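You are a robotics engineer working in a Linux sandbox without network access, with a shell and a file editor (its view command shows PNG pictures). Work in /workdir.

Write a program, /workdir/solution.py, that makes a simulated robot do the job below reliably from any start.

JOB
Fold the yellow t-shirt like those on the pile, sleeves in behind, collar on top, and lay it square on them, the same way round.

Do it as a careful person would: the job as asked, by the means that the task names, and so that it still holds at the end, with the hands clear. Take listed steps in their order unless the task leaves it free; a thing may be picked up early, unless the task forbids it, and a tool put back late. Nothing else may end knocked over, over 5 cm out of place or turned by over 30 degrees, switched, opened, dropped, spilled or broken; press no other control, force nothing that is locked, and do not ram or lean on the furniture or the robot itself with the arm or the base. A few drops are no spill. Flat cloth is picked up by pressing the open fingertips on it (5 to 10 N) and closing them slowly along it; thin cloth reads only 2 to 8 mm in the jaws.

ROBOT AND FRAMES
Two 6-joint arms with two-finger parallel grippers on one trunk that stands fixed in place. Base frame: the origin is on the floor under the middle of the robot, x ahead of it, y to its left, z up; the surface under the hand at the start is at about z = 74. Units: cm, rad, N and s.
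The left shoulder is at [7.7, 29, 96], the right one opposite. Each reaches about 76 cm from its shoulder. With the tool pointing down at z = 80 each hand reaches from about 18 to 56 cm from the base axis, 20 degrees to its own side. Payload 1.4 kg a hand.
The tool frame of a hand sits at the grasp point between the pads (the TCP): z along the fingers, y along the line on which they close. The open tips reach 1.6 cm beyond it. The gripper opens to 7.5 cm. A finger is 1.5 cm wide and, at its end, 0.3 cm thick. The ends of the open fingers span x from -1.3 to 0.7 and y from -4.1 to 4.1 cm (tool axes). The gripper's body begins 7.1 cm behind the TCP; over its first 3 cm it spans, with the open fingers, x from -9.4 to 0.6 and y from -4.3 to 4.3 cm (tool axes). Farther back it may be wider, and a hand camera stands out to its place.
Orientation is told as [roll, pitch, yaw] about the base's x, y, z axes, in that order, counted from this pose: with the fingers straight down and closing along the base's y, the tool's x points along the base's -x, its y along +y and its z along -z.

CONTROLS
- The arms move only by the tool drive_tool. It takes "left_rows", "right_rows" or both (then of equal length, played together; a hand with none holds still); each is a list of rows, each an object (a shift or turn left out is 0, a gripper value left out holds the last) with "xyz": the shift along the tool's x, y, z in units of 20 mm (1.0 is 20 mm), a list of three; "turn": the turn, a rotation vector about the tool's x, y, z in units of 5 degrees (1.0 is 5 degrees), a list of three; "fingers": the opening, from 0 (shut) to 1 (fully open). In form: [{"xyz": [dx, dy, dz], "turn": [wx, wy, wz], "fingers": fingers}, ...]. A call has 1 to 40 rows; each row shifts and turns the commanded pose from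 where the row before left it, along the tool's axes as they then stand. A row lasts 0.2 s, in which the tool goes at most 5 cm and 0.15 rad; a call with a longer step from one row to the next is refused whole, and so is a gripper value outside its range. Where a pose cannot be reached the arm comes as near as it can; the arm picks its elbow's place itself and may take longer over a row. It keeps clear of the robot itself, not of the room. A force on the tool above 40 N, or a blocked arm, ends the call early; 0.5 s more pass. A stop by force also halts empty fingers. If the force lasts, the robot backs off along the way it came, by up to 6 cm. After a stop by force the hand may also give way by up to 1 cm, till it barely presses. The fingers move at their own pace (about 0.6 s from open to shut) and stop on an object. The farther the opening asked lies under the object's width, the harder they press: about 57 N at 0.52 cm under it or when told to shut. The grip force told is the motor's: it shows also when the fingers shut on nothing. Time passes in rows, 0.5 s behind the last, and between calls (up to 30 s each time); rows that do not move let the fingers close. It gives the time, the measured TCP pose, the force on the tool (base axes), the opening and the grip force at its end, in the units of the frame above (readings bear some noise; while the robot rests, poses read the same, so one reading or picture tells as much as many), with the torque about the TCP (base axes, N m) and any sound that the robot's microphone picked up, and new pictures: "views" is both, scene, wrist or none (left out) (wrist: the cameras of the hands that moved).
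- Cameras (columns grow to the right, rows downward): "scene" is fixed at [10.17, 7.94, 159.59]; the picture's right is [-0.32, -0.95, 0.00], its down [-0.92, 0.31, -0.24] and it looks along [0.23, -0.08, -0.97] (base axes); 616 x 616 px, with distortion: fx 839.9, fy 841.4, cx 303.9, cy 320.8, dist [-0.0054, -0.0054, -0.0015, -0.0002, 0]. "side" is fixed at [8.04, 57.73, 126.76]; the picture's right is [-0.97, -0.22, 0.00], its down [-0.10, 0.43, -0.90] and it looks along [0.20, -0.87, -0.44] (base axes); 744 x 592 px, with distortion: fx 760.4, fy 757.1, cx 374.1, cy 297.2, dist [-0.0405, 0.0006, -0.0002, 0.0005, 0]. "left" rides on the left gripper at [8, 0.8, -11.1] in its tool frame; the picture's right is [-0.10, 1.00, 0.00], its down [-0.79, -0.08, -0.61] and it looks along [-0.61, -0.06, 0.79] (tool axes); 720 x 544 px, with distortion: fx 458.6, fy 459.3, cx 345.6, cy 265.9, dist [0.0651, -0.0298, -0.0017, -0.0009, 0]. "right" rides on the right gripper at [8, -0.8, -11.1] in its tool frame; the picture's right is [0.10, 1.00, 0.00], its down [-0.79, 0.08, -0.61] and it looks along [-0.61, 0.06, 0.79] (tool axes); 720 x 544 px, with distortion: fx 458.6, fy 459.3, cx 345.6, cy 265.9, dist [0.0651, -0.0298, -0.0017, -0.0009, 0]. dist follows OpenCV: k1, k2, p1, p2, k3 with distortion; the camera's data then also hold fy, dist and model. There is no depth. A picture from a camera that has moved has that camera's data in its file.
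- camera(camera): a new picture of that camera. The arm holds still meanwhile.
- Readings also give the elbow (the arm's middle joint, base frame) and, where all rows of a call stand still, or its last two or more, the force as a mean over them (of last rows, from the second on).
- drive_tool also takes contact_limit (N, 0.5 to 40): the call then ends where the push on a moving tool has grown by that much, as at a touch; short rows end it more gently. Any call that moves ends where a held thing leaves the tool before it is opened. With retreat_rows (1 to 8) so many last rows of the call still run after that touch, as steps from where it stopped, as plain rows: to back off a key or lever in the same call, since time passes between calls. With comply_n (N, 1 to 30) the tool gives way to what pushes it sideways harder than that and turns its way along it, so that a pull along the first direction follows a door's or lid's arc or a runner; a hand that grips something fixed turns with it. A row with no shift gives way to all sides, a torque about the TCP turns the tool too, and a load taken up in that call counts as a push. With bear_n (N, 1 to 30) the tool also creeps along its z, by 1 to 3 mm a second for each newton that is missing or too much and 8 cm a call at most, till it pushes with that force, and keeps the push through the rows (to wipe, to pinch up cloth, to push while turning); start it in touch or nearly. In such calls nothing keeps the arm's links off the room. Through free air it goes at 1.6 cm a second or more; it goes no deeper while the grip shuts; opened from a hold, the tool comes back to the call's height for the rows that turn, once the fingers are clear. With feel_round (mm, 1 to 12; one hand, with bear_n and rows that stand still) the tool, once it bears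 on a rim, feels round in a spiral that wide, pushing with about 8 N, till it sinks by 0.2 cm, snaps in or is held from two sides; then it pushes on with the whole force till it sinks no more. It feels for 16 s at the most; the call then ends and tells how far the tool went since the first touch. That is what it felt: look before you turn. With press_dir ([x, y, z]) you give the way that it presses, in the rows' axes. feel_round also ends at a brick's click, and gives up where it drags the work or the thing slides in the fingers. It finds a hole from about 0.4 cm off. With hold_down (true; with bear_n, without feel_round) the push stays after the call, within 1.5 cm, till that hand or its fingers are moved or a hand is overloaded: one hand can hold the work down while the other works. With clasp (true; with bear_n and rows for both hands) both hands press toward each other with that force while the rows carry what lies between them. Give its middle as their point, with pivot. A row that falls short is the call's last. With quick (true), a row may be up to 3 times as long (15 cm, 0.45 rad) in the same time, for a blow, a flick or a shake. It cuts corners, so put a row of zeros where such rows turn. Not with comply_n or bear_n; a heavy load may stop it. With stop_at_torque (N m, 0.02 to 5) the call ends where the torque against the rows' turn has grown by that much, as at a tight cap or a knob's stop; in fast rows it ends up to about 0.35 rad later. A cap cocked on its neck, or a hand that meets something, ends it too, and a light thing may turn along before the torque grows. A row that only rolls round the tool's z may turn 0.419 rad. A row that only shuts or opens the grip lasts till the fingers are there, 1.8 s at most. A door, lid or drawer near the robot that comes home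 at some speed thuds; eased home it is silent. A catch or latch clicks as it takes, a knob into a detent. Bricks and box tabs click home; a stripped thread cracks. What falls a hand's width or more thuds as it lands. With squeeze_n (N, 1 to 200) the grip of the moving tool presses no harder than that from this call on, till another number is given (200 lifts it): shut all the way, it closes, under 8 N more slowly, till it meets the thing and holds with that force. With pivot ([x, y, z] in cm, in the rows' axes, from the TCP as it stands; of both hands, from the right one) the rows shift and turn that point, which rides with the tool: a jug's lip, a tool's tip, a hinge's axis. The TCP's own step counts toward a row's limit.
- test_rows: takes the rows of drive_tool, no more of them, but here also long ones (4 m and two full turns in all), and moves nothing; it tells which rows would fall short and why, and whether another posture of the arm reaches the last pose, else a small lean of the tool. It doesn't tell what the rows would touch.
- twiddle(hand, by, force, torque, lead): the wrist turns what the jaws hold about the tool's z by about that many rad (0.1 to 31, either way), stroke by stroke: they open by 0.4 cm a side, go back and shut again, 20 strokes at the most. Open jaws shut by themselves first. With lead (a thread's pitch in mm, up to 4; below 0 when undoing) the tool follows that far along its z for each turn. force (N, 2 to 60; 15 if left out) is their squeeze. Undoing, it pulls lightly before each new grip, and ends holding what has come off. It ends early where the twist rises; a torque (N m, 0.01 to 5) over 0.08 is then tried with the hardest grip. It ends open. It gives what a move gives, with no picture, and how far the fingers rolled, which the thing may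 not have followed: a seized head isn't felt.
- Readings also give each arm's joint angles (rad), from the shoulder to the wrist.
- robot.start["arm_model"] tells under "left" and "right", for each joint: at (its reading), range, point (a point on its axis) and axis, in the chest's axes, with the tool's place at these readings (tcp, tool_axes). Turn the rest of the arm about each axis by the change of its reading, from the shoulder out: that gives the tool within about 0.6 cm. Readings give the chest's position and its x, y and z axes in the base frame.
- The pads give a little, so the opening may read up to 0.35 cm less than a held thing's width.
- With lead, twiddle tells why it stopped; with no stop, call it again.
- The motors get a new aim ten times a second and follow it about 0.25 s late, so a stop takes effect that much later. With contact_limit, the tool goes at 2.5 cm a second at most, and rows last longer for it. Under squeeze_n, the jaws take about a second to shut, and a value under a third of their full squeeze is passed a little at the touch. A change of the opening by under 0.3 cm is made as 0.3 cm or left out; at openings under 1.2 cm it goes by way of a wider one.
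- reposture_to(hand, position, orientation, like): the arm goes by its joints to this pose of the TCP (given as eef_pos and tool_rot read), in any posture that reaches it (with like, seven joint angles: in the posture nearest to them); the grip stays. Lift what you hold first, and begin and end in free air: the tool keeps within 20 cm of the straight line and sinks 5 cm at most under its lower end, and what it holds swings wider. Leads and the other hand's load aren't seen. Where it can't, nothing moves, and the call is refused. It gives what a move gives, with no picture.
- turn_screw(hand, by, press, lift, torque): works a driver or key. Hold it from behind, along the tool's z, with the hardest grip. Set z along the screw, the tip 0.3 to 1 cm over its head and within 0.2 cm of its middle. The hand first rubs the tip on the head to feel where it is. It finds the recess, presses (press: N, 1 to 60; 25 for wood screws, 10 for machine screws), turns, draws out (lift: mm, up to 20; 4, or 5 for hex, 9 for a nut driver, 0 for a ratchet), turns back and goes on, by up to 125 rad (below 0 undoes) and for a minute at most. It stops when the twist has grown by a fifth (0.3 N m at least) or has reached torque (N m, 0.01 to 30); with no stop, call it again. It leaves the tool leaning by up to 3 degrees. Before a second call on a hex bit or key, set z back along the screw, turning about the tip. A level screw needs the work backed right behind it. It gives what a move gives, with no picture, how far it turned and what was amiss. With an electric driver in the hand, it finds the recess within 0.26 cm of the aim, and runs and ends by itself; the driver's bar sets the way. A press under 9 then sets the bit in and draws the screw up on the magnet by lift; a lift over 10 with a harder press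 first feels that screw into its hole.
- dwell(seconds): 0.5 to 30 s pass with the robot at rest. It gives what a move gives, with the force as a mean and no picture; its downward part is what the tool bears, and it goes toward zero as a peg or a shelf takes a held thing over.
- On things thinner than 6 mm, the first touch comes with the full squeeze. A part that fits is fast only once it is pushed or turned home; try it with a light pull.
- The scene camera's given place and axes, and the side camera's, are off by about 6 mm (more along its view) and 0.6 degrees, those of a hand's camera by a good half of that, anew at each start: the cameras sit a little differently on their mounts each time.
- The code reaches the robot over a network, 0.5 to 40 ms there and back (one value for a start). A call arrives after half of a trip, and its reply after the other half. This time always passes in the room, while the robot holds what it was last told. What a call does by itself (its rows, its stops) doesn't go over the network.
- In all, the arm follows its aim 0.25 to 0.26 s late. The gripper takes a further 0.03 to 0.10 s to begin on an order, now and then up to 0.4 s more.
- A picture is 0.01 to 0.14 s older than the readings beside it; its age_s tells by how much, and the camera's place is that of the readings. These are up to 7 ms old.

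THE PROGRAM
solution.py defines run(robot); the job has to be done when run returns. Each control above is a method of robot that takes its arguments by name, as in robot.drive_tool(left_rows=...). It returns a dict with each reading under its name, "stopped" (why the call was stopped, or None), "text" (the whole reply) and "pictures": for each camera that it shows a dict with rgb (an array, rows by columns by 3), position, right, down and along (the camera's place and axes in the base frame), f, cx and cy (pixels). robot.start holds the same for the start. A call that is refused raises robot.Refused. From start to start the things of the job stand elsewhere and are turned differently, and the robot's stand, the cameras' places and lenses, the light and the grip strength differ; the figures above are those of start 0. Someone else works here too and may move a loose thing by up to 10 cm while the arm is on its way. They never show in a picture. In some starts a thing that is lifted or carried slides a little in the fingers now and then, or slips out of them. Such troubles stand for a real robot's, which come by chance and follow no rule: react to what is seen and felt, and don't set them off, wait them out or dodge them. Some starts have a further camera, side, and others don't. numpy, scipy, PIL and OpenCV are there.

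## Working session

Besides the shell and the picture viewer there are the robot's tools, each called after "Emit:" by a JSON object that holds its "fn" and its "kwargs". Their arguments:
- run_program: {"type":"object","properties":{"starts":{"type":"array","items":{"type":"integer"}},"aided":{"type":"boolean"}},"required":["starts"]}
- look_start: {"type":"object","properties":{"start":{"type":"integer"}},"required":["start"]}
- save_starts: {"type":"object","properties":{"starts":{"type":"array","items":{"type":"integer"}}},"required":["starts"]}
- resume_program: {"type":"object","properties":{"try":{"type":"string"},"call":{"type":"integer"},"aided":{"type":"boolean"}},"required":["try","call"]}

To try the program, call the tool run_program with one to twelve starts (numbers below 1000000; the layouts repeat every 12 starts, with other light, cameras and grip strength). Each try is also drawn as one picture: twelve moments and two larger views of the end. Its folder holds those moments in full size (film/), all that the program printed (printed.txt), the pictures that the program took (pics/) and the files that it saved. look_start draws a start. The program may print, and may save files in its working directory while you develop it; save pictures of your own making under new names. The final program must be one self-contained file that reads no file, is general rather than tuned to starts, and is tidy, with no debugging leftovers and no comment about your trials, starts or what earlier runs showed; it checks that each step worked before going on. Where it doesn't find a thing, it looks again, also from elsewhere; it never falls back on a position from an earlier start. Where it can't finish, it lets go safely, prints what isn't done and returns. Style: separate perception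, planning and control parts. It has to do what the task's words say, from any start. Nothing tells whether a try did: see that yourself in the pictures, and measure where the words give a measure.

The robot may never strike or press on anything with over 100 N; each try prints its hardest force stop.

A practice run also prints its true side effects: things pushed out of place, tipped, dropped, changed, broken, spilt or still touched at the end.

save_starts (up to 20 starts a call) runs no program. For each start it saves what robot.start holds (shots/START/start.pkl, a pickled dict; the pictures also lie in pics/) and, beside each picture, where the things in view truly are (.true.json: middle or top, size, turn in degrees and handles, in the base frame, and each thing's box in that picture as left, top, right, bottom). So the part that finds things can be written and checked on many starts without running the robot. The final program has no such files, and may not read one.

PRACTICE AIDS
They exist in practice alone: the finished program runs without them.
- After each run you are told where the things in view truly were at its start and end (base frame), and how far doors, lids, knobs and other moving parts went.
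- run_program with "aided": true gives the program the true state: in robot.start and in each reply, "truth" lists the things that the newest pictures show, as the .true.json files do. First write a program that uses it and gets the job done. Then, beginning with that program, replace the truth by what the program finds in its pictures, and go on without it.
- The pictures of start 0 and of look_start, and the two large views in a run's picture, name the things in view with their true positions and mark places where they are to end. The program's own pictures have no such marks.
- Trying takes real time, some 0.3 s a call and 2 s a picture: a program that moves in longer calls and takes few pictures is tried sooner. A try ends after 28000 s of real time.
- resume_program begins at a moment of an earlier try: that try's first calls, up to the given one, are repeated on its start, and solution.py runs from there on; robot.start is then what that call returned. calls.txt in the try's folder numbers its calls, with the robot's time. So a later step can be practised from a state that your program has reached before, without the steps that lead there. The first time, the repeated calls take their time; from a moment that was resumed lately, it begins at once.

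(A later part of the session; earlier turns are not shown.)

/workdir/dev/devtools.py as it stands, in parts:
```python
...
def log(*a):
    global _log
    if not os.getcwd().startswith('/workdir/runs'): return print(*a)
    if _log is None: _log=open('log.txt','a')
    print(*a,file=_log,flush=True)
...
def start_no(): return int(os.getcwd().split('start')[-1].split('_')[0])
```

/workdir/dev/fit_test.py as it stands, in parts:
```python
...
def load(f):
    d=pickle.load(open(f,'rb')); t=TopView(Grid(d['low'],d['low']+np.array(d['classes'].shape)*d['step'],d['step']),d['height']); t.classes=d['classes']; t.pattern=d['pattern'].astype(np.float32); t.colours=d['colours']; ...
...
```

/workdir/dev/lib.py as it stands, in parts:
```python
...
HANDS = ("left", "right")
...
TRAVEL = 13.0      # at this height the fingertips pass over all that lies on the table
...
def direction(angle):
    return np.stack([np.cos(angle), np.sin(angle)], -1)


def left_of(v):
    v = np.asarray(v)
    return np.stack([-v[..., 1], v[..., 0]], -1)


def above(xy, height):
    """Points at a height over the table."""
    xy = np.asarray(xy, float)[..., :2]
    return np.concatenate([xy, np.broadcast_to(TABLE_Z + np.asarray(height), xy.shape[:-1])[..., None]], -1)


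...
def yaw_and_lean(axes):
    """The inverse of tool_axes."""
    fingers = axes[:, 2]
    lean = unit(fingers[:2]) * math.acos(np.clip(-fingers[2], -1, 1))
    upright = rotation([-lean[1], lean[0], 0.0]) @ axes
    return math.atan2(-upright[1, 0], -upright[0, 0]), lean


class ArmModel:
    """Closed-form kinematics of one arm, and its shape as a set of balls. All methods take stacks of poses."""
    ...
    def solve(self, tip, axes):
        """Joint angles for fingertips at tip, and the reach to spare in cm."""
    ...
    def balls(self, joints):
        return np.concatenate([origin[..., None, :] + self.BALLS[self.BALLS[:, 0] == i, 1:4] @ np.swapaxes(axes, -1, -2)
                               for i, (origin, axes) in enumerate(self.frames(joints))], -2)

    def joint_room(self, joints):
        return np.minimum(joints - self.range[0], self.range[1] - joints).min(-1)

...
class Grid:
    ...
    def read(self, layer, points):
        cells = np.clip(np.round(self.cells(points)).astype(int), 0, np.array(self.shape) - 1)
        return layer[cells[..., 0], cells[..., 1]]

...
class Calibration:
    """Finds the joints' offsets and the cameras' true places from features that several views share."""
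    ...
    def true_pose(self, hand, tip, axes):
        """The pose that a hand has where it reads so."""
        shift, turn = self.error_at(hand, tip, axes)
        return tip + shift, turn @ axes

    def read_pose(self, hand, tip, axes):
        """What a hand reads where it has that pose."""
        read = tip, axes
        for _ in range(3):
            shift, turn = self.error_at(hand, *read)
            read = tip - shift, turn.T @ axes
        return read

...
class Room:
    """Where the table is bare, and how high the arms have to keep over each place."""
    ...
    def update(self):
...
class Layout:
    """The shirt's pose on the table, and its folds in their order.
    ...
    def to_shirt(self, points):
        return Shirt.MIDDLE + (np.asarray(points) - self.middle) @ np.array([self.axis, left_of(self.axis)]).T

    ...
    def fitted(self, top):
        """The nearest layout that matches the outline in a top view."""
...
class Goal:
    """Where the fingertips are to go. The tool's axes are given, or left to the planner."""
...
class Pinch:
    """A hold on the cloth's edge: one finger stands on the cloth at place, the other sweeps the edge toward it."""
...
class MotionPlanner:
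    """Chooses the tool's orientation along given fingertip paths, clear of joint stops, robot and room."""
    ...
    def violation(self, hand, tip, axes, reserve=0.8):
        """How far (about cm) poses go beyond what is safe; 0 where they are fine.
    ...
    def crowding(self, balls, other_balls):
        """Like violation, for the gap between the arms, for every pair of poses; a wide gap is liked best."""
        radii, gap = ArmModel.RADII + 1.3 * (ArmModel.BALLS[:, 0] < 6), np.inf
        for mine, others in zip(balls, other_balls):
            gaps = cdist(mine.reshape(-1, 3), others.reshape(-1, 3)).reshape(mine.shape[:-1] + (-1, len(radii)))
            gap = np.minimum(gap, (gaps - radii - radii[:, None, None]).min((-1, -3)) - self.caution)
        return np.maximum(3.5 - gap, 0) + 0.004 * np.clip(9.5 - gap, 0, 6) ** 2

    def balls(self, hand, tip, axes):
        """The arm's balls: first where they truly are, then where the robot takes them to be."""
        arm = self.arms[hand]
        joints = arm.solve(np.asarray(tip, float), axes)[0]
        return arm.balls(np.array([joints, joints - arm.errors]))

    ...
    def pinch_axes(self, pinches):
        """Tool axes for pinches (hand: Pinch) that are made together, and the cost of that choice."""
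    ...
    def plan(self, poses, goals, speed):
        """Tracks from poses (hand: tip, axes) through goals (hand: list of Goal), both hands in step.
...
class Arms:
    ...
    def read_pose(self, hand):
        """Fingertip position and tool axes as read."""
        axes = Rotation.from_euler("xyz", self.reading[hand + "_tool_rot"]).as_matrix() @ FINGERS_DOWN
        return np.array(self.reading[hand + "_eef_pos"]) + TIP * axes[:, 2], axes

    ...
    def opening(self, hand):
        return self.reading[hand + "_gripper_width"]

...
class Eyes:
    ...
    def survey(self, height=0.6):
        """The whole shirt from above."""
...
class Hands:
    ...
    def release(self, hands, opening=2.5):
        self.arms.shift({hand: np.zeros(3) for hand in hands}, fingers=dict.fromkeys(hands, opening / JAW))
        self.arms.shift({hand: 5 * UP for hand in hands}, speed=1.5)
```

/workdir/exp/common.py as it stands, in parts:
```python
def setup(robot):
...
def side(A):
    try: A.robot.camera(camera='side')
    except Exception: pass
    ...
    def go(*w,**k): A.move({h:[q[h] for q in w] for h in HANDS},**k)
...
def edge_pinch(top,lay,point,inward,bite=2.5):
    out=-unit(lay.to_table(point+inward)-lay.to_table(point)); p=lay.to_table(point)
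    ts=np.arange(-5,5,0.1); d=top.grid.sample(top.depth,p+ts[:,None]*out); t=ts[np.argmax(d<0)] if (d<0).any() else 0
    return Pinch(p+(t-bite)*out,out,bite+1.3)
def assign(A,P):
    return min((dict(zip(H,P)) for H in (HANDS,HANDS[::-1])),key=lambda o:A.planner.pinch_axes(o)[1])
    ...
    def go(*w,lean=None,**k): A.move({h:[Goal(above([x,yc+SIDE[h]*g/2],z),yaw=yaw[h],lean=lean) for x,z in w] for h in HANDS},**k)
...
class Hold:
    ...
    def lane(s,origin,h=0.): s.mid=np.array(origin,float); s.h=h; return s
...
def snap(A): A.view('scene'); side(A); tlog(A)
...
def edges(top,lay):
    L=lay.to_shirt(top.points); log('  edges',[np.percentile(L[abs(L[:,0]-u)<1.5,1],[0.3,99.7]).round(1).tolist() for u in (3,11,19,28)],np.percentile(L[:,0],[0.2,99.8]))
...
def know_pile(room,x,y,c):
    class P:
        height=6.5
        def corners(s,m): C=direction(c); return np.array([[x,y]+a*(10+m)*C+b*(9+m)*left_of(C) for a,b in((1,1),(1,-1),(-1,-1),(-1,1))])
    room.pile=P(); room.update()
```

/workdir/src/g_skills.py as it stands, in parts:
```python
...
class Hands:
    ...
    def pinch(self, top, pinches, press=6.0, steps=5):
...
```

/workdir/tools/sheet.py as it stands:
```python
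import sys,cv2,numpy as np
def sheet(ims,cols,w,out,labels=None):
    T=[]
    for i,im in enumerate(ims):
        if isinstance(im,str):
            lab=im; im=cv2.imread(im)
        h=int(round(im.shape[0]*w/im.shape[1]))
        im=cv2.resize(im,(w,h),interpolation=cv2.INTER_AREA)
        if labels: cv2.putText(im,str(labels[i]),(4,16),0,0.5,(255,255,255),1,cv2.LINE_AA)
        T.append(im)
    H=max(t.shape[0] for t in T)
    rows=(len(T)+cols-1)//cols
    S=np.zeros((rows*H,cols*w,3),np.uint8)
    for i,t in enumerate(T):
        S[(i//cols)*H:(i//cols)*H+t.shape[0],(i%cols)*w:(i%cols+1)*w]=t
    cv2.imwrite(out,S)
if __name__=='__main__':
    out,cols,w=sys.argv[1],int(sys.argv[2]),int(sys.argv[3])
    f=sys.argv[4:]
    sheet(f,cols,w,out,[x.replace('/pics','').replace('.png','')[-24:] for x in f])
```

```bash
cd /workdir; cat src/b_cameras.py dev/devtools.py dev/fake.py dev/reach.py tools/build.py tools/show.sh tools/pics.sh; cat runs/039_start2/log.txt; tail -n 3 runs/019_start2/calls.txt; sed -n 115,125p runs/019_start2/calls.txt | cut -c1-250
```

```text
# ======================================================================================
# Perception: cameras and their calibration
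# ======================================================================================

NOTHING, UNKNOWN, TABLE, YELLOW, RED, BLUE = range(6)


def colour_classes(rgb):
    """Sorts pixels by two log ratios: one that a colour cast leaves alone, one taken against the table's."""
    red, green, blue = cv2.split(np.log(cv2.GaussianBlur(rgb.astype(np.float32), (0, 0), 1.0) + 4))
    greenish, warmth = green - red + 0.8 * (green - blue), red - blue
    table = (greenish > 0.2) & (warmth < 0.35)
    warmth -= np.median(warmth[table]) if table.mean() > 0.02 else -0.1
    classes = np.full(greenish.shape, UNKNOWN, np.uint8)
    classes[greenish > 0.17] = TABLE
    classes[(greenish > 0.12) & (warmth > 0.55)] = YELLOW
    classes[greenish < -0.3] = RED
    classes[(greenish < 0.17) & (warmth < -0.2)] = BLUE
    return classes


class View:
    """A picture and its camera; hand_pose is the pose as read of the hand that bears the camera."""

    def __init__(self, name, picture, hand_pose=None):
        self.name, self.hand_pose = name, hand_pose
        self.rgb = np.asarray(picture["rgb"])
        self.focus = np.array([picture["f"], picture.get("fy", picture["f"])])
        self.centre = np.array([picture["cx"], picture["cy"]])
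        self.distortion = np.array(picture.get("dist", np.zeros(5)), float)
        self.given = np.array(picture["position"], float), np.array([picture[key] for key in ("right", "down", "along")])
        self.position, self.axes = self.given
        self.classes = colour_classes(self.rgb)

    def correct(self, twist):
        self.position, self.axes = self.given[0] + twist[3:], self.given[1] @ rotation(twist[:3]).T

    def project(self, points):
        local = (points - self.position) @ self.axes.T
        x, y = np.moveaxis(local[..., :2] / np.maximum(local[..., 2:], 1e-3), -1, 0)
        k1, k2, p1, p2, k3 = self.distortion
        r2 = np.minimum(x * x + y * y, 1.5)
        gain = 1 + r2 * (k1 + r2 * (k2 + r2 * k3))
        bent = np.stack([x * gain + 2 * p1 * x * y + p2 * (r2 + 2 * x * x),
                         y * gain + 2 * p2 * x * y + p1 * (r2 + 2 * y * y)], -1)
        return np.where((r2 < 1.5)[..., None], bent * self.focus + self.centre, -1e3)

    def from_above(self, grid, height):
        """Colour classes and log brightness as they lie on a level plane at that height."""
        pixels = self.project(above(grid.points(), height)).astype(np.float32)
        shrink = grid.step * self.focus[0] * abs(self.axes[2, 2]) / (self.position[2] - TABLE_Z - height)
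        shade = cv2.GaussianBlur(self.rgb.mean(-1, dtype=np.float32), (0, 0), max(0.6, 0.5 * shrink))
        return (cv2.remap(self.classes, pixels, None, cv2.INTER_NEAREST, borderValue=NOTHING),
                cv2.remap(np.log(shade + 10), pixels, None, cv2.INTER_LINEAR, borderMode=cv2.BORDER_REPLICATE))


def fine_pattern(shade, cells):
    """Creases, seams and weave, without the light's slow changes."""
    return np.tanh(8 * (shade - cv2.GaussianBlur(shade, (0, 0), cells)))


class Calibration:
    """Finds the joints' offsets and the cameras' true places from features that several views share."""

    HAND_SPREAD = np.array([0.02, 0.02, 0.02, 0.06, 0.03, 0.05] + [0.006] * 3 + [0.22] * 3)
    FIXED_SPREAD = np.array([0.007] * 3 + [0.4] * 3)
    PLAY = np.array([0.004, 0.004, 0.004, 0.012, 0.012, 0.015])     # of each joint, anew in each view

    def __init__(self, arms):
        self.arms = arms
        self.errors = {"left": np.zeros(12), "right": np.zeros(12), "scene": np.zeros(6)}

    def error_at(self, hand, tip, axes):
        twist = self.errors[hand][:6] @ self.arms[hand].twists(tip, axes)
        return twist[3:], rotation(twist[:3])

    def true_pose(self, hand, tip, axes):
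        """The pose that a hand has where it reads so."""
        shift, turn = self.error_at(hand, tip, axes)
        return tip + shift, turn @ axes

    def read_pose(self, hand, tip, axes):
        """What a hand reads where it has that pose."""
        read = tip, axes
        for _ in range(3):
            shift, turn = self.error_at(hand, *read)
            read = tip - shift, turn.T @ axes
        return read

    def effects(self, view):
        """The camera's turn and shift for each error."""
        if view.hand_pose is None:
            return np.eye(6)
        tip, axes = view.hand_pose
        joints = self.arms[view.name].twists(tip, axes)
        joints[:, 3:] += np.cross(joints[:, :3], view.given[0] - tip)
        return np.vstack([joints, np.kron(np.eye(2), axes.T)])

    def apply(self, view):
        view.correct(self.errors[view.name] @ self.effects(view))
        return view

    @staticmethod
    def features(view, centre):
        grid, height = Grid.around(centre, 16, 0.07), 2.0
        classes, shade = view.from_above(grid, height)
        picture = (127 + 127 * fine_pattern(shade, 12)).astype(np.uint8)
        usable = grid.grow(classes == YELLOW, 0.4) & ~grid.grow(grid.grow(classes <= UNKNOWN, -0.2), 0.5)
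        found, looks = cv2.SIFT_create(700, contrastThreshold=0.02).detectAndCompute(picture, usable.astype(np.uint8))
        if len(found) < 20:
            return None
        rays = unit(above(grid.place([point.pt[::-1] for point in found]), height) - view.position)
        return rays @ view.axes.T, looks, np.radians([point.angle for point in found])

    @staticmethod
    def shared(first, second):
        """Rays (in each camera's axes) to the features that two views have in common."""
        pairs = cv2.BFMatcher().knnMatch(first[1], second[1], k=2)
        pairs = np.array([(best.queryIdx, best.trainIdx) for best, other in pairs
                          if best.distance < 0.8 * other.distance], int).reshape(-1, 2)
        pairs = pairs[np.abs(wrap(first[2][pairs[:, 0]] - second[2][pairs[:, 1]])) < 0.5]
        if len(pairs) < 12:
            return None
        rays = first[0][pairs[:, 0]], second[0][pairs[:, 1]]
        fits = cv2.findEssentialMat(*(ray[:, :2] / ray[:, 2:] for ray in rays), np.eye(3), cv2.RANSAC, 0.999, 0.0025)[1]
        if fits is None or fits.sum() < 12:
            return None
        keep = np.flatnonzero(fits)
        keep = keep[::math.ceil(len(keep) / 40)]
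        return rays[0][keep], rays[1][keep]

    def fit(self, views, centre):
        """Adjusts to views of the shirt lying about centre; returns the names of the views that took part."""
        features = [self.features(view, centre) for view in views]
        links = [(i, j, self.shared(features[i], features[j])) for i in range(len(views)) for j in range(i)
                 if features[i] and features[j]]
        links = [link for link in links if link[2]]
        if not links:
            return []
        owners = [np.concatenate([np.full(len(link[2][0]), link[k]) for link in links]) for k in (0, 1)]
        rays = [np.concatenate([link[2][k] @ views[link[k]].given[1] for link in links]) for k in (0, 1)]
        first = {"left": 0, "right": 12, "scene": 24}
        spread = np.r_[self.HAND_SPREAD, self.HAND_SPREAD, self.FIXED_SPREAD, np.tile(self.PLAY, len(views))]
        effects = np.zeros((len(views), len(spread), 6))
        for i, view in enumerate(views):
            own = self.effects(view)
            effects[i, first[view.name]:first[view.name] + len(own)] = own
            if view.hand_pose is not None:
                effects[i, 30 + 6 * i:36 + 6 * i] = own[:6]
        places = np.array([view.given[0] for view in views])

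        def misfit(scaled, width):
            twists = (scaled * spread) @ effects
            turns, moved = rotation(twists[:, :3]), places + twists[:, 3:]
            a, b = (np.einsum("nij,nj->ni", turns[owners[k]], rays[k]) for k in (0, 1))
            base = moved[owners[1]] - moved[owners[0]]
            normals = np.cross(base, a), np.cross(base, b)
            miss = 500 * (normals[0] * b).sum(-1) / np.hypot(length(normals[0]), length(normals[1]))
            return np.r_[np.sign(miss) * width * np.sqrt(np.log1p((miss / width) ** 2)), scaled]

        scaled = np.zeros(len(spread))
        for width in (20.0, 3.0, 0.8):
            scaled = optimize.least_squares(misfit, scaled, args=(width,), max_nfev=8).x
        self.errors = {name: (scaled * spread)[first[name]:first[name] + len(self.errors[name])] for name in first}
        for hand, arm in self.arms.items():
            arm.errors = self.errors[hand][:6]
        for view, twist in zip(views, (scaled * spread) @ effects):
            view.correct(twist)
        return [views[i].name for i in np.unique(owners)]
import json,glob,time,os,pickle,numpy as np,cv2
from scipy.spatial.transform import Rotation as _R
np.set_printoptions(precision=1,suppress=True,linewidth=250,legacy='1.25')
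_log=None; _t=[time.time()]; T0=time.time(); N=[0]
def log(*a):
    global _log
    if not os.getcwd().startswith('/workdir/runs'): return print(*a)
    if _log is None: _log=open('log.txt','a')
    print(*a,file=_log,flush=True)
def truth(arms,name='yellow'):
    for t in arms.reading.get('truth',[]):
        if name in t['name']: return t
def tlog(arms):
    y=truth(arms)
    if y: log('  T',y['own_corners'],y['neck'],y['lies_open'],y['top_z']); return np.array(y['own_corners']),np.array(y['neck'])
def trace(arms,reply,hands):
    H=('left','right')
    with open('cmd.jsonl','a') as f: f.write(json.dumps({'t':arms.reading['time_s'],'p':{h:arms.read_pose(h)[0].tolist() for h in H},'sent':{h:[arms.sent[h][0].tolist(),arms.sent[h][1].tolist()] for h in H}})+'\n')
    o=f"t={reply['time_s']} ({time.time()-_t[0]:.0f}s)"; _t[0]=time.time()
    for h in hands:
        p,R=arms.pose(h); c,C=arms.told[h]
        o+=f" {h[0]}:{p} e{p-c} {np.degrees(np.linalg.norm(_R.from_matrix(R@C.T).as_rotvec())):.1f}d F{arms.force(h).round(0)} w{arms.opening(h)}"
    ex={k[:150]:str(v)[:100] for k,v in reply.items() if k not in arms.robot.start and k not in('pictures','truth','text') and not any(w in k for w in('allow','mean','stop'))}
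    log(o.replace('  ',' '),(reply['stopped'] or '')[:80].replace('the force on the tool changed by as much as was asked','touch'),ex or '')
def dump(arms,top):
    N[0]+=1; tlog(arms)
    cl=top.cloth
    if not cl.any(): return
    c=np.argwhere(cl); lo=np.maximum(c.min(0)-60,0); hi=c.max(0)+60; sl=(slice(lo[0],hi[0]),slice(lo[1],hi[1]))
    pickle.dump(dict(low=top.grid.place(lo),step=top.grid.step,height=top.height,classes=top.classes[sl],pattern=top.pattern[sl].astype(np.float16),colours=top.colours[sl],truth=arms.reading.get('truth'),t=arms.reading['time_s']),open(f'top{N[0]:02d}.pkl','wb'))
    log('  SURVEY',N[0],'area',round(top.grid.area(cl)),'t',arms.reading['time_s'])
def save_state(**k): pickle.dump(k,open('state.pkl','wb'))
def resume(arms):
    H=('left','right'); found=None
    if arms.reading['time_s']>0:
        for f in sorted(glob.glob(f'/workdir/runs/*_start{start_no()}/cmd.jsonl')):
            for l in open(f):
                e=json.loads(l)
                if 'sent' in e and abs(e['t']-arms.reading['time_s'])<20 and all(np.abs(np.array(e['p'][h])-arms.read_pose(h)[0]).max()<0.15 for h in H):
                    arms.sent={h:(np.array(e['sent'][h][0]),np.array(e['sent'][h][1])) for h in H}; found=f
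        log('resumed',found)
        st=pickle.load(open(os.path.dirname(found)+'/state.pkl','rb')); pickle.dump(st,open('state.pkl','wb'))
        arms.calibration.errors=st['errors']; arms.recalibrate()
        for h in H: arms.planner.arms[h].errors=st['errors'][h][:6]
        return st
def start_of(robot):
    return robot.start if 'arm_model' in robot.start else pickle.load(open(f'/workdir/shots/{start_no() if start_no()<60 else 0}/start.pkl','rb'))
def start_no(): return int(os.getcwd().split('start')[-1].split('_')[0])
"""A stand-in robot that only follows rows, to catch errors before a run."""
import sys,os,pickle,json,glob,numpy as np,time
from scipy.spatial.transform import Rotation as R
FD=np.diag([-1.,1,-1])
class Fake:
    class Refused(Exception): pass
    def __init__(s,n):
        s.start=pickle.load(open(f'/workdir/shots/{n}/start.pkl','rb')); s.r={k:v for k,v in s.start.items() if k not in('pictures','arm_model')}
        d=json.load(open(f'/workdir/shots/{n}/pics/000_scene.true.json')); s.start['truth']=s.r['truth']=d if isinstance(d,list) else d['things']; s.r['stopped']=None
        s.p0={h:s.pose(h) for h in('left','right')}
        from cam import Cam; import cv2
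        s.world=None
        for k in ('side','left','right','scene'):
            im=Cam(s.start['pictures'][k]).ortho(74,0,100,-70,70,0.1); hsv=cv2.cvtColor(im,cv2.COLOR_RGB2HSV); ok=(hsv[...,1]>45)&(hsv[...,2]>30)
            if s.world is None: s.world=im*0+np.uint8([75,100,85]); s.world[850:]=50; s.world[:150]=150
            s.world[ok]=im[ok]
    def pose(s,h): return np.array(s.r[h+'_eef_pos']),R.from_euler('xyz',s.r[h+'_tool_rot']).as_matrix()@FD
    def drive_tool(s,**k):
        s.r['stopped']=None
        for h in('left','right'):
            p,a=s.pose(h)
            for row in k.get(h+'_rows',[]):
                assert np.linalg.norm(row['xyz'])*2<=5*(3 if k.get('quick') else 1) and np.linalg.norm(row['turn'])*0.0873<=0.15*(3 if k.get('quick') else 1),row
                p=p+a@np.array(row['xyz'])*2; a=a@R.from_rotvec(np.radians(5)*np.array(row['turn'])).as_matrix()
                if 'fingers' in row: s.r[h+'_gripper_width']=max(0.3,7.5*row['fingers'])
                if 'contact_limit' in k and ((p+1.6*a[:,2])[2]<74.1 or len(k)>2 and np.linalg.norm(p-s.pose('left' if h=='right' else 'right')[0])>25): s.r['stopped']='as much as was asked'; break
            if 'bear_n' in k and h+'_rows' in k: p[2]=74.2-1.6*a[2,2]
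            s.r[h+'_eef_pos']=p.tolist(); s.r[h+'_tool_rot']=R.from_matrix(a@FD).as_euler('xyz').tolist()
        s.r['time_s']=round(s.r['time_s']+0.5+0.2*max(len(k.get(h+'_rows',[])) for h in('left','right')),1)
        return dict(s.r)
    def test_rows(s,**k): return {'text':'every row is in reach'}
    def camera(s,camera):
        from cam import Cam; import cv2
        pic=dict(s.start['pictures'][camera])
        if camera in s.p0:
            (p0,a0),(p,a)=s.p0[camera],s.pose(camera); T=a@a0.T
            pic['position']=p+T@(pic['position']-p0)
            for k in('right','down','along'): pic[k]=T@pic[k]
        c=Cam(pic); h,w=c.rgb.shape[:2]; uv=np.stack(np.meshgrid(np.arange(w),np.arange(h)),-1).astype(float); P=c.onplane(uv,74)
        pic['rgb']=cv2.remap(s.world,((70-P[...,1])/.1).astype(np.float32),((100-P[...,0])/.1).astype(np.float32),cv2.INTER_LINEAR)
        return {'pictures':{camera:pic},'truth':s.r['truth']}
if __name__=='__main__':
    sys.path[:0]=['/workdir','/workdir/dev']; n=int(sys.argv[1]); d=f'/tmp/fake_start{n}'; os.system(f'rm -rf {d}; mkdir {d}'); os.chdir(d)
    import solution; t=time.time(); solution.run(Fake(n)); print('done',time.time()-t)
import sys;sys.path.insert(0,'/workdir/dev')
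from lib import *
PILES={0:(37.9,-35.3,-109),1:(33.9,-22,-93),2:(31.5,-24.2,-86),3:(40.1,-31.5,-122),4:(36.3,-36.4,-85),5:(29.7,-39.1,-88),6:(50,-23.7,-111),7:(32.5,-25.4,-91),8:(47.6,-25.7,-97),9:(43.4,-25.6,-90),10:(51.7,-7.2,-61),11:(59.1,-8.7,-27)}
def make(n):
    S=pickle.load(open(f'/workdir/shots/{n}/start.pkl','rb')); M={h:ArmModel(S,h) for h in HANDS}; room=Room(); room.heights=np.full(room.GRID.shape,TABLE_Z); room.margin=room.heights*0+9
    x,y,t=PILES[n]; c=np.radians(t+90); C=direction(c); P=np.array([x,y]); room.heights[room.GRID.fill(np.array([P+a*11*C+b*10*left_of(C) for a,b in((1,1),(1,-1),(-1,-1),(-1,1))]))]=TABLE_Z+6
    return MotionPlanner(M,room),P,c,C
if __name__=='__main__':
  pl,*_=make(0); print(pl.arms['left'].links,pl.arms['left'].wrist)
  for h in (8.5,15,23):
    print(h,[ (r,round(float(pl.violation('left',above(pl.arms['left'].base+r*direction(-0.9),h),pl.axes_of('left',above(pl.arms['left'].base+r*direction(-0.9),h),pl.POSTURES)).min()),1)) for r in (70,71,72,73,74,75,76)])
  for n in range(12):
    pl,P,c,C=make(n); o=f'{n:2d}'
    for s,z in ((-8,8.5),(-7,21),(0,8.5),(4,8.5),(7.5,8.5),(9,22)):
        tips={h:above(P+s*C+SIDE[h]*6.3*left_of(C),z) for h in HANDS}; opt={}
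        for h in HANDS:
            ax=pl.axes_of(h,tips[h],pl.POSTURES); cl=ax[:,:,1]
            cost=5*pl.violation(h,tips[h],ax)+2*(cl[:,:2]@C)**2+0.3*(1+ax[:,2,2])+0.5*(ax[:,:2,2]@C)**2; k=cost.argsort()[:150]; opt[h]=(ax[k],cost[k],pl.balls(h,tips[h],ax[k]),pl.violation(h,tips[h],ax[k]))
        r=ArmModel.BALLS[:,4]; ap=cdist(opt['left'][2].reshape(-1,3),opt['right'][2].reshape(-1,3)).reshape(150,len(r),150,len(r)); ap=(ap-r-r[:,None,None]).min((1,3))
        cost=opt['left'][1][:,None]+opt['right'][1]+5*np.maximum(3.5-ap,0); i,j=np.unravel_index(cost.argmin(),cost.shape)
        f=lambda a:f"{np.degrees(np.arccos(-a[2,2])):2.0f}/{np.degrees(np.arcsin(abs(a[:2,1]@C))):2.0f}"
        o+=f" | v{opt['left'][3][i]+opt['right'][3][j]+max(3.5-ap[i,j],0):3.1f} L{f(opt['left'][0][i])} R{f(opt['right'][0][j])}"
    print(o)
"""build.py dev [exp.py] | final"""
import sys,glob,re
src=''.join(open(f).read() for f in sorted(glob.glob('/workdir/src/*.py')))
if sys.argv[1]=='final':
    src=''.join(l for l in src.splitlines(True) if not l.rstrip().endswith('# DEV'))
    open('/workdir/solution.py','w').write(src)
else:
    src="import sys; sys.path.insert(0,'/workdir/dev')\nfrom devtools import *\n"+src
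    open('/workdir/dev/lib.py','w').write(src)
    if len(sys.argv)>2: src+='\n\n'+open('/workdir/exp/common.py').read()+open(sys.argv[2]).read()
    if sys.argv[1]=='dev': open('/workdir/solution.py','w').write(src)
#!/bin/bash
# show the last run's log (short) and surveys
cd /workdir; d=$(ls -d runs/* | tail -1); date; echo $d; grep -v "${G:-^  close\|^  fill\|^  T }" $d/log.txt | cut -c1-${N:-190} | tail -${L:-60}; W=${W:-450} S=${S:-60} python3 tools/tops.py $(basename $d | cut -c1-3)
#!/bin/bash
# last N scene and side pictures of the last run
cd /workdir; d=$(ls -d runs/* | tail -1); python3 tools/sheet.py v/b.jpg $1 ${2:-320} $(ls $d/pics/*scene.png | tail -$1) $(ls $d/pics/*side.png 2>/dev/null | tail -$1)
resumed /workdir/runs/019_start2/cmd.jsonl
  T [[46.9, 31.2, 74.2], [21.9, 27.5, 75.2], [25.0, -1.1, 75.1], [57.7, 5.0, 74.4]] [37.3, -6.6, 74.2] 0.9 77.2
  SURVEY 1 area 1131 t 242.7
Layout(middle=array([35.4, 11.8]), turn=4.813192517731773, folds=array([[ 4.7, 14.8]]), misfit=0.34140602097013684)
  pinch {'left': (array([43.5, 29.9]), 3.0, array([0., 0.])), 'right': (array([46.6, -0.6]), 4.0, array([6. , 0.4]))} 0.04
  violation 2.83
  violation 5.23
  violation 7.83
e)/2; s.h=s.line-np.pi/2
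    ~~~~~~~~^^^^^^^^^
  File "solution.py", line 1076, in pinch
    corrections, sweeps, shifts = self.aim(top, pinches), {}, {}
                                  ~~~~~~~~^^^^^^^^^^^^^^
  File "solution.py", line 1064, in aim
    self.arms.move({hand: [self.eyes.rise(hand), Goal(above(pinch.middle, TRAVEL), axes[hand], fingers=1.0),
    ~~~~~~~~~~~~~~^^^^^^^^^^^^^^^^^^^^^^^^^^^^^^^^^^^^^^^^^^^^^^^^^^^^^^^^^^^^^^^^^^^^^^^^^^^^^^^^^^^^^^^^^^
                           Goal(above(pinch.middle, pinch.height + self.HOVER), axes[hand])]
                           ^^^^^^^^^^^^^^^^^^^^^^^^^^^^^^^^^^^^^^^^^^^^^^^^^^^^^^^^^^^^^^^^^
                    for hand, pinch in pinches.items()})
                    ^^^^^^^^^^^^^^^^^^^^^^^^^^^^^^^^^^^^
  File "solution.py", line 954, in move
    raise Trouble("no safe way for the arms")
<run_path>.Trouble: no safe way for the arms

118 238.8 s drive_tool
119 242.7 s drive_tool
120 242.7 s camera
115 231.9 s camera
116 236.6 s drive_tool
117 237.5 s drive_tool
118 238.8 s drive_tool
119 242.7 s drive_tool
120 242.7 s camera
```

```bash
cd /workdir; python3 tools/build.py lib; cat > dev/dbg1.py <<'E'
import sys;sys.path.insert(0,'/workdir/dev')
from lib import *
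import json
S=pickle.load(open('/workdir/shots/2/start.pkl','rb')); M={h:ArmModel(S,h) for h in HANDS}; room=Room(); pl=MotionPlanner(M,room); cal=Calibration(M)
st=pickle.load(open('/workdir/runs/019_start2/state.pkl','rb')); room.seen=st['seen']; cal.errors=st['errors']
for h in HANDS: M[h].errors=st['errors'][h][:6]
class P:
    height=6.5
    def corners(s,m): C=direction(0.07); return np.array([[31.5,-24.2]+a*(10+m)*C+b*(9+m)*left_of(C) for a,b in((1,1),(1,-1),(-1,-1),(-1,1))])
room.pile=P(); room.update()
for l in open('/workdir/runs/019_start2/cmd.jsonl'):
    e=json.loads(l)
    if abs(e['t']-242.7)<0.05: break
told={h:cal.true_pose(h,np.array(e['sent'][h][0]),np.array(e['sent'][h][1])) for h in HANDS}
print(told)
for h in HANDS:
    tip,axes=told[h]; arm=M[h]; j,sp=arm.solve(tip,axes); print(h,pl.violation(h,tip,axes),np.degrees(j),np.degrees(arm.range),sp)
    b=arm.balls(j); print(np.c_[b,room.height(b)])
E
python3 dev/dbg1.py
```

```text
{'left': (array([ 28.,  44., 100.]), array([[-1. ,  0.2,  0.1],
       [ 0.2,  1. ,  0. ],
       [-0. ,  0. , -1. ]])), 'right': (array([ 28.1, -44. ,  99.9]), array([[-1. , -0.2,  0.1],
       [-0.2,  1. , -0. ],
       [-0. , -0. , -1. ]]))}
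left 0.0 [26.1  1.3 81.1 93.7 -0.4 38.7] [[-173.   -88.   -11.8  -74.2  -88.  -118. ]
 [ 148.   118.   161.2  101.8   88.   118. ]] 12.378347614663525
[[  8.1  31.  113.   74. ]
 [  8.3  31.1 122.4  74. ]
 [ 15.   34.6 127.4  83. ]
 [ 21.9  38.7 124.3  74. ]
 [ 27.6  40.6 126.5  74. ]
 [ 40.7  47.  118.1  74. ]
 [ 40.9  47.4 113.   74. ]
 [ 41.2  46.2 124.   74. ]
 [ 35.7  44.6 118.6  74. ]
 [ 30.7  43.1 118.2  74. ]
 [ 30.6  42.8 113.2  74. ]
 [ 29.5  46.2 110.4  74. ]
 [ 28.2  40.4 110.1  74. ]
 [ 36.6  45.7 110.   74. ]
 [ 35.   38.4 109.6  74. ]
 [ 19.2  45.3 114.1  74. ]
 [ 24.2  44.1 115.4  74. ]
 [ 31.4  46.6 105.7  74. ]
 [ 29.9  39.7 105.3  74. ]
 [ 28.6  46.9 101.7  74. ]
 [ 27.3  41.  101.4  74. ]]
right 0.0 [-26.1   1.4  81.   93.5   0.4 -38.6] [[-148.   -88.   -11.8  -74.2  -88.  -118. ]
 [ 173.   118.   161.2  101.8   88.   118. ]] 12.369607804185485
[[  8.2 -31.1 113.   74. ]
 [  8.4 -31.2 122.4  74. ]
 [ 15.2 -34.3 127.4  83. ]
 [ 22.6 -37.3 124.2  83. ]
 [ 27.6 -40.6 126.4  83. ]
 [ 40.8 -47.  118.   74. ]
 [ 41.2 -47.  112.9  74. ]
 [ 40.4 -48.  124.   74. ]
 [ 35.8 -44.6 118.6  74. ]
 [ 31.5 -41.5 118.2  74. ]
 [ 30.7 -42.8 113.1  74. ]
 [ 28.3 -40.4 110.   83. ]
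 [ 29.6 -46.3 110.3  74. ]
 [ 34.9 -37.9 109.5  80.5]
 [ 36.6 -45.2 109.9  74. ]
 [ 19.2 -45.3 114.1  83. ]
 [ 24.2 -44.1 115.3  83. ]
 [ 29.9 -39.8 105.3  83. ]
 [ 31.4 -46.6 105.6  74. ]
 [ 27.3 -41.  101.3  83. ]
 [ 28.6 -46.9 101.6  74. ]]
```

```bash
cd /workdir; cat >> dev/dbg1.py <<'E'
pin={'left':Pinch(np.array([43.5,29.9]),direction(4.81-np.pi)),'right':Pinch(np.array([46.6,-0.6]),direction(4.81))}
axes,cost=pl.pinch_axes(pin)
goals={h:[Goal(told[h][0],fingers=1.0),Goal(above(p.middle,TRAVEL),axes[h],fingers=1.0),Goal(above(p.middle,4.8),axes[h])] for h,p in pin.items()}
tr,v=pl.plan(told,goals,4.0); print(v)
P_={h:[np.array(x) for x in zip(*[r[:2] for r in tr[h]])] for h in HANDS}
print(np.c_[np.diagonal(pl.crowding(*(pl.balls(h,*P_[h]) for h in HANDS))),pl.violation('left',*P_['left']),pl.violation('right',*P_['right']),P_['left'][0],P_['right'][0]])
E
python3 dev/dbg1.py | tail -22
```

```text
 [ 29.9 -39.8 105.3  83. ]
 [ 31.4 -46.6 105.6  74. ]
 [ 27.3 -41.  101.3  83. ]
 [ 28.6 -46.9 101.6  74. ]]
2.8639751513709504
[[  0.    0.    0.   28.   44.  100.   28.1 -44.   99.9]
 [  0.    0.    0.   28.   44.  100.   28.1 -44.   99.9]
 [  0.    0.    0.   29.3  43.   98.9  29.6 -40.6  98.8]
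 [  0.    0.    0.   30.6  42.   97.8  31.2 -37.1  97.7]
 [  0.    0.    0.   31.8  41.   96.7  32.7 -33.6  96.7]
 [  0.    0.    0.   33.1  39.9  95.6  34.3 -30.2  95.6]
 [  0.    0.    0.   34.4  38.9  94.6  35.9 -26.7  94.5]
 [  0.    0.    0.   35.7  37.9  93.5  37.4 -23.3  93.4]
 [  0.    0.    0.   36.9  36.9  92.4  39.  -19.8  92.4]
 [  0.    0.    0.   38.2  35.9  91.3  40.5 -16.3  91.3]
 [  0.    0.    0.   39.5  34.8  90.2  42.1 -12.9  90.2]
 [  0.    0.    0.   40.8  33.8  89.2  43.7  -9.4  89.1]
 [  0.    0.    0.   42.   32.8  88.1  45.2  -6.   88.1]
 [  0.    0.    2.9  43.3  31.8  87.   46.8  -2.5  87. ]
 [  0.    0.    0.   43.3  31.8  84.3  46.8  -2.5  84.3]
 [  0.    0.    0.   43.3  31.8  81.5  46.8  -2.5  81.5]
 [  0.    0.    0.   43.3  31.8  78.8  46.8  -2.5  78.8]]
```

```bash
cd /workdir; cat >> dev/dbg1.py <<'E'
arm=M['right']
for i in (11,12,13,14,15):
    j,sp=arm.solve(P_['right'][0][i],P_['right'][1][i]); print(np.degrees(j-arm.errors),sp,arm.joint_room(j-arm.errors),yaw_and_lean(P_['right'][1][i]))
print(np.degrees(arm.errors))
E
python3 dev/dbg1.py | tail -6
```

```text
[24.5 44.9 46.  88.6 -1.6  4.3] 4.146894976979603 0.23061756873791506 (0.3234762505797622, array([0.1, 0. ]))
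[26.9 53.8 32.4 92.6 -0.7 13.7] 2.0861886706012385 0.15938057429165164 (0.19915738118184334, array([0.1, 0. ]))
[ 29.5  69.2   5.  103.8   1.4  23.6] 0.055415742454663075 -0.035969544691280664 (0.06957078481558183, array([0.1, 0. ]))
[29.5 64.3 21.  92.7  1.4 23.6] 0.889512223927639 0.15778462470940768 (0.06957078481558188, array([0.1, 0. ]))
[29.5 63.8 28.2 86.   1.4 23.6] 1.5880122026707468 0.27454277637940105 (0.06957078481558188, array([0.1, 0. ]))
[ 3.1 -1.1  0.3 -2.6  1.5  4.9]
```

```bash
cd /workdir; python3 - <<'E'
import re
p='src/g_skills.py'; s=open(p).read()
s=s.replace("""Goal(above(pinch.middle, TRAVEL), axes[hand], fingers=1.0),""","""Goal(above(pinch.middle, TRAVEL), fingers=1.0),""")
open(p,'w').write(s)
E
python3 tools/build.py dev exp/e10.py
```

```text
(no output)
```

Emit:
{"fn": "resume_program", "kwargs": {"try": "019_start2", "call": 120, "aided": true}}

```text
start 2: the program ran to its end; ended at 309 s after 40 calls; force stops 0; side effects: none; picture: runs/040_start2/film.png
truly, at the start (base frame, cm): yellow t-shirt middle [36.7, 1.5, 76.2], its own corners (two of the hem, then the upper outer ends) [[32.2, -4.2, 75.7], [31.8, -1.0, 74.1], [37.6, -1.3, 74.1], [29.4, 10.5, 74.1]], the middle of its top edge [39.8, 3.7, 74.4], 23% lying open; folded red t-shirt middle [31.5, -24.2, 79.1], turned -86.0 degrees; folded white t-shirt middle [31.4, -24.6, 77.0], turned -85.0 degrees; folded blue t-shirt middle [32.0, -24.2, 75.0], turned -88.0 degrees
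truly, at the end (base frame, cm): yellow t-shirt middle [39.7, 12.0, 74.8], its own corners (two of the hem, then the upper outer ends) [[43.6, 31.4, 74.6], [52.2, 26.8, 76.5], [38.6, 4.4, 76.9], [41.1, 2.6, 74.9]], the middle of its top edge [32.2, -3.2, 74.2], 53% lying open; folded red t-shirt middle [31.5, -24.2, 79.1], turned -86.0 degrees; folded white t-shirt middle [31.4, -24.6, 77.0], turned -85.0 degrees; folded blue t-shirt middle [32.0, -24.2, 75.0], turned -88.0 degrees; twine spool middle [35.8, -79.5, 77.7], turned -90.0 degrees
```

```bash
cd /workdir; G="^  fill\|^  gap\|^t=" W=480 S=48 L=40 tools/show.sh
```

```text
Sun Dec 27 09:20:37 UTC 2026
runs/040_start2
resumed /workdir/runs/019_start2/cmd.jsonl
  T [[46.9, 31.2, 74.2], [21.9, 27.5, 75.2], [25.0, -1.1, 75.1], [57.7, 5.0, 74.4]] [37.3, -6.6, 74.2] 0.9 77.2
  SURVEY 1 area 1131 t 242.7
Layout(middle=array([35.4, 11.8]), turn=4.813192517731773, folds=array([[ 4.7, 14.8]]), misfit=0.34140602097013684)
  pinch {'left': (array([43.5, 29.9]), 3.0, array([0., 0.])), 'right': (array([46.6, -0.6]), 4.0, array([6. , 0.4]))} 0.04
  close left [ 0.6 -0.4] 0.69
  close right [-0.9 -1.1] 0.56
  HOLD 30.6 [0.25, 0.19]
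  lean [array([28. , -0.1]), array([35.6, 25.8])]
  lean [array([11.7,  0.7]), array([2.3, 3.3])]
  T [[45.8, 29.9, 74.5], [58.8, 21.8, 74.2], [52.7, -5.3, 74.1], [41.1, 1.0, 75.3]] [31.5, -4.1, 74.2] 0.7 76.8
  SURVEY 2 area 880 t 280.2
Layout(middle=array([39.2, 12.2]), turn=4.174453579712413, folds=array([[4.8, 7.3]]), misfit=0.472403547643494)
  edges [[-8.6, 13.6], [-7.9, 14.1], [-7.3, 14.5], [-6.7, 21.2]] [-1.1 37.2]
  pinch {'left': (array([57.9, 20.8]), 29.0, array([20.9, 11.8])), 'right': (array([52.6, -1.1]), 60.0, array([11.9, 20.9]))} 0.87
  close left [ 0.  -1.6] 0.75
  close right [ 0.4 -2.4] 0.24
  near [-8.390164242045573, -6.794480759323866]
{'left': array([ 2. , 11.7]), 'right': array([23.5, 18.3])}
{'left': array([2., 5.]), 'right': array([23.5,  3.1])}
  T [[45.8, 29.9, 74.6], [55.2, 21.7, 76.4], [39.1, 3.1, 76.5], [41.9, 1.3, 74.8]] [32.5, -4.0, 74.2] 0.54 77.0
  lean [array([ 34. , -18.4]), array([28.5, 10.9])]
  T [[43.6, 31.4, 74.6], [52.2, 26.8, 76.5], [38.6, 4.4, 76.9], [41.1, 2.6, 74.9]] [32.2, -3.2, 74.2] 0.53 77.2
  SURVEY 3 area 659 t 308.6
Layout(middle=array([39.2, 13.7]), turn=4.275140826553937, folds=array([[-1.5,  8.2],
       [ 1.7,  9.2]]), misfit=0.30132014145263497)
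  edges [[-9.0, 7.3], [-8.6, 8.7], [-8.2, 9.7], [-7.9, 10.2]] [-0.6 37.6]
```

View /workdir/v/a.jpg

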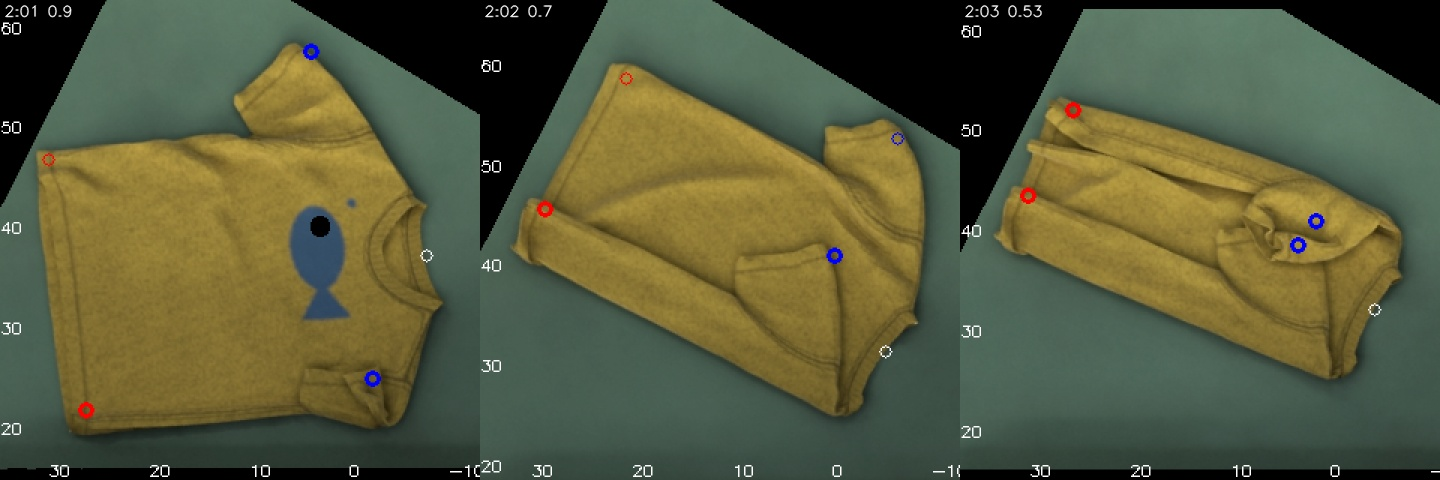

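```bash
cd /workdir; cat > exp/e11.py <<'E'
def main(robot):
    A,E,Hd,room=setup(robot); know_pile(room,31.5,-24.2,0.07)
    top=E.survey(); lay=Layout(np.array([39.2,13.7]),4.275,np.array([[-np.pi/2,8.5],[np.pi/2,8.5]])).fitted(top); log(lay); edges(top,lay)
    pin=assign(A,[edge_pinch(top,lay,np.array([35.5,v]),np.array([1.,0])*-1,3.0) for v in (-6.0,7.2)])
    for p in pin.values(): p.height=0.8
    H=Hold(A,Hd,top,pin); H.lane(H.mid,H.h); log(H.h); snap(A)
    n=np.mean([lay.to_shirt(p.place)[0] for p in pin.values()]); log(n); D=n-1.5
    H.go((2,5),(7,11),(D/2-1,14.5)); snap(A)
    H.go((D-8,11),(D-2,6),(D,3)); snap(A)
    log([A.opening(h) for h in HANDS]); Hd.release(HANDS)
    top=E.survey(); edges(top,lay); side(A)
E
python3 tools/build.py dev exp/e11.py
```

```text
(no output)
```

Emit:
{"fn": "resume_program", "kwargs": {"try": "040_start2", "call": 160, "aided": true}}

```text
start 2: the program ran to its end; ended at 309 s after 0 calls; force stops 0; side effects: none; picture: runs/041_start2/film.png
truly, at the start (base frame, cm): yellow t-shirt middle [36.7, 1.5, 76.2], its own corners (two of the hem, then the upper outer ends) [[32.2, -4.2, 75.7], [31.8, -1.0, 74.1], [37.6, -1.3, 74.1], [29.4, 10.5, 74.1]], the middle of its top edge [39.8, 3.7, 74.4], 23% lying open; folded red t-shirt middle [31.5, -24.2, 79.1], turned -86.0 degrees; folded white t-shirt middle [31.4, -24.6, 77.0], turned -85.0 degrees; folded blue t-shirt middle [32.0, -24.2, 75.0], turned -88.0 degrees
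truly, at the end (base frame, cm): yellow t-shirt middle [39.7, 12.0, 74.8], its own corners (two of the hem, then the upper outer ends) [[43.6, 31.4, 74.6], [52.2, 26.8, 76.5], [38.6, 4.4, 76.9], [41.1, 2.6, 74.9]], the middle of its top edge [32.2, -3.2, 74.2], 53% lying open; folded red t-shirt middle [31.5, -24.2, 79.1], turned -86.0 degrees; folded white t-shirt middle [31.4, -24.6, 77.0], turned -85.0 degrees; folded blue t-shirt middle [32.0, -24.2, 75.0], turned -88.0 degrees; twine spool middle [35.8, -79.5, 77.7], turned -90.0 degrees
EXC
```

```bash
cd /workdir; G="^  fill\|^  gap" W=480 S=48 L=40 tools/show.sh; tools/pics.sh 5
```

```text
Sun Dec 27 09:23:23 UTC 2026
runs/041_start2
resumed None
Traceback (most recent call last):
  File "solution.py", line 1124, in run
    try: main(robot)
         ~~~~^^^^^^^
  File "solution.py", line 1237, in main
    A,E,Hd,room=setup(robot); know_pile(room,31.5,-24.2,0.07)
                ~~~~~^^^^^^^
  File "solution.py", line 1097, in setup
    st=resume(A)
  File "/workdir/dev/devtools.py", line 42, in resume
    st=pickle.load(open(os.path.dirname(found)+'/state.pkl','rb')); pickle.dump(st,open('state.pkl','wb'))
                        ~~~~~~~~~~~~~~~^^^^^^^
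TypeError: expected str, bytes or os.PathLike object, not NoneType
Traceback (most recent call last):
  File "/workdir/tools/tops.py", line 28, in <module>
    sheet(T,cols or m,w,'/workdir/v/a.jpg',L)
    ~~~~~^^^^^^^^^^^^^^^^^^^^^^^^^^^^^^^^^^^^
  File "/workdir/tools/sheet.py", line 11, in sheet
    H=max(t.shape[0] for t in T)
ValueError: max() iterable argument is empty
ls: cannot access 'runs/041_start2/pics/*scene.png': No such file or directory
```

```bash
cd /workdir; tail -n 6 runs/040_start2/calls.txt; tail -n 2 runs/040_start2/cmd.jsonl | cut -c1-250; tail -n 4 runs/040_start2/log.txt | cut -c1-200; python3 - <<'E'
p='/workdir/dev/devtools.py'; s=open(p).read()
old=s[s.index("        for f in sorted(glob.glob(f'/workdir/runs/*_start"):s.index("        log('resumed',found)")]
new='''        best=9
        for f in sorted(glob.glob(f'/workdir/runs/*_start{start_no()}/cmd.jsonl')):
            for l in open(f):
                e=json.loads(l)
                if 'sent' in e and abs(e['t']-arms.reading['time_s'])<20:
                    d=max(np.abs(np.array(e['p'][h])-arms.read_pose(h)[0]).max() for h in H)+0.01*abs(e['t']-arms.reading['time_s'])
                    if d<=best: best=d; arms.sent={h:(np.array(e['sent'][h][0]),np.array(e['sent'][h][1])) for h in H}; found=f
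        log('match',round(best,2))
'''
open(p,'w').write(s.replace(old,new))
E
```

```text
155 301.0 s camera
156 303.6 s drive_tool
157 304.0 s test_rows
158 308.6 s drive_tool
159 308.6 s camera
160 309.0 s camera
{"t": 303.6, "p": {"left": [49.142686735956744, 25.545864981501662, 82.02899438828801], "right": [36.396688604864885, 7.153457159892089, 81.08036849881785]}, "sent": {"left": [[48.57200449729092, 25.405262157968497, 82.40919516220342], [[-0.797547544
{"t": 308.6, "p": {"left": [30.345653573726267, 43.75278172205256, 98.98723693496446], "right": [27.06364541476969, -44.65772836976971, 99.34153560347139]}, "sent": {"left": [[30.0082562860896, 43.587402902098624, 99.55443013506239], [[-0.95256255476
  SURVEY 3 area 659 t 308.6
Layout(middle=array([39.2, 13.7]), turn=4.275140826553937, folds=array([[-1.5,  8.2],
       [ 1.7,  9.2]]), misfit=0.30132014145263497)
  edges [[-9.0, 7.3], [-8.6, 8.7], [-8.2, 9.7], [-7.9, 10.2]] [-0.6 37.6]
```

Emit:
{"fn": "resume_program", "kwargs": {"try": "040_start2", "call": 160, "aided": true}}

```text
start 2: the program ran to its end; ended at 346 s after 28 calls; force stops 0; side effects: none; picture: runs/042_start2/film.png
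truly, at the start (base frame, cm): yellow t-shirt middle [36.7, 1.5, 76.2], its own corners (two of the hem, then the upper outer ends) [[32.2, -4.2, 75.7], [31.8, -1.0, 74.1], [37.6, -1.3, 74.1], [29.4, 10.5, 74.1]], the middle of its top edge [39.8, 3.7, 74.4], 23% lying open; folded red t-shirt middle [31.5, -24.2, 79.1], turned -86.0 degrees; folded white t-shirt middle [31.4, -24.6, 77.0], turned -85.0 degrees; folded blue t-shirt middle [32.0, -24.2, 75.0], turned -88.0 degrees
truly, at the end (base frame, cm): yellow t-shirt middle [46.6, 20.5, 75.4], its own corners (two of the hem, then the upper outer ends) [[40.1, 32.2, 74.5], [52.4, 31.3, 76.3], [48.4, 22.4, 74.5], [51.4, 20.6, 75.5]], the middle of its top edge [52.4, 20.1, 76.5], 32% lying open; folded red t-shirt middle [31.5, -24.2, 79.1], turned -86.0 degrees; folded white t-shirt middle [31.4, -24.6, 77.0], turned -85.0 degrees; folded blue t-shirt middle [32.0, -24.2, 75.0], turned -88.0 degrees; twine spool middle [35.8, -79.5, 77.7], turned -90.0 degrees
EXC
```

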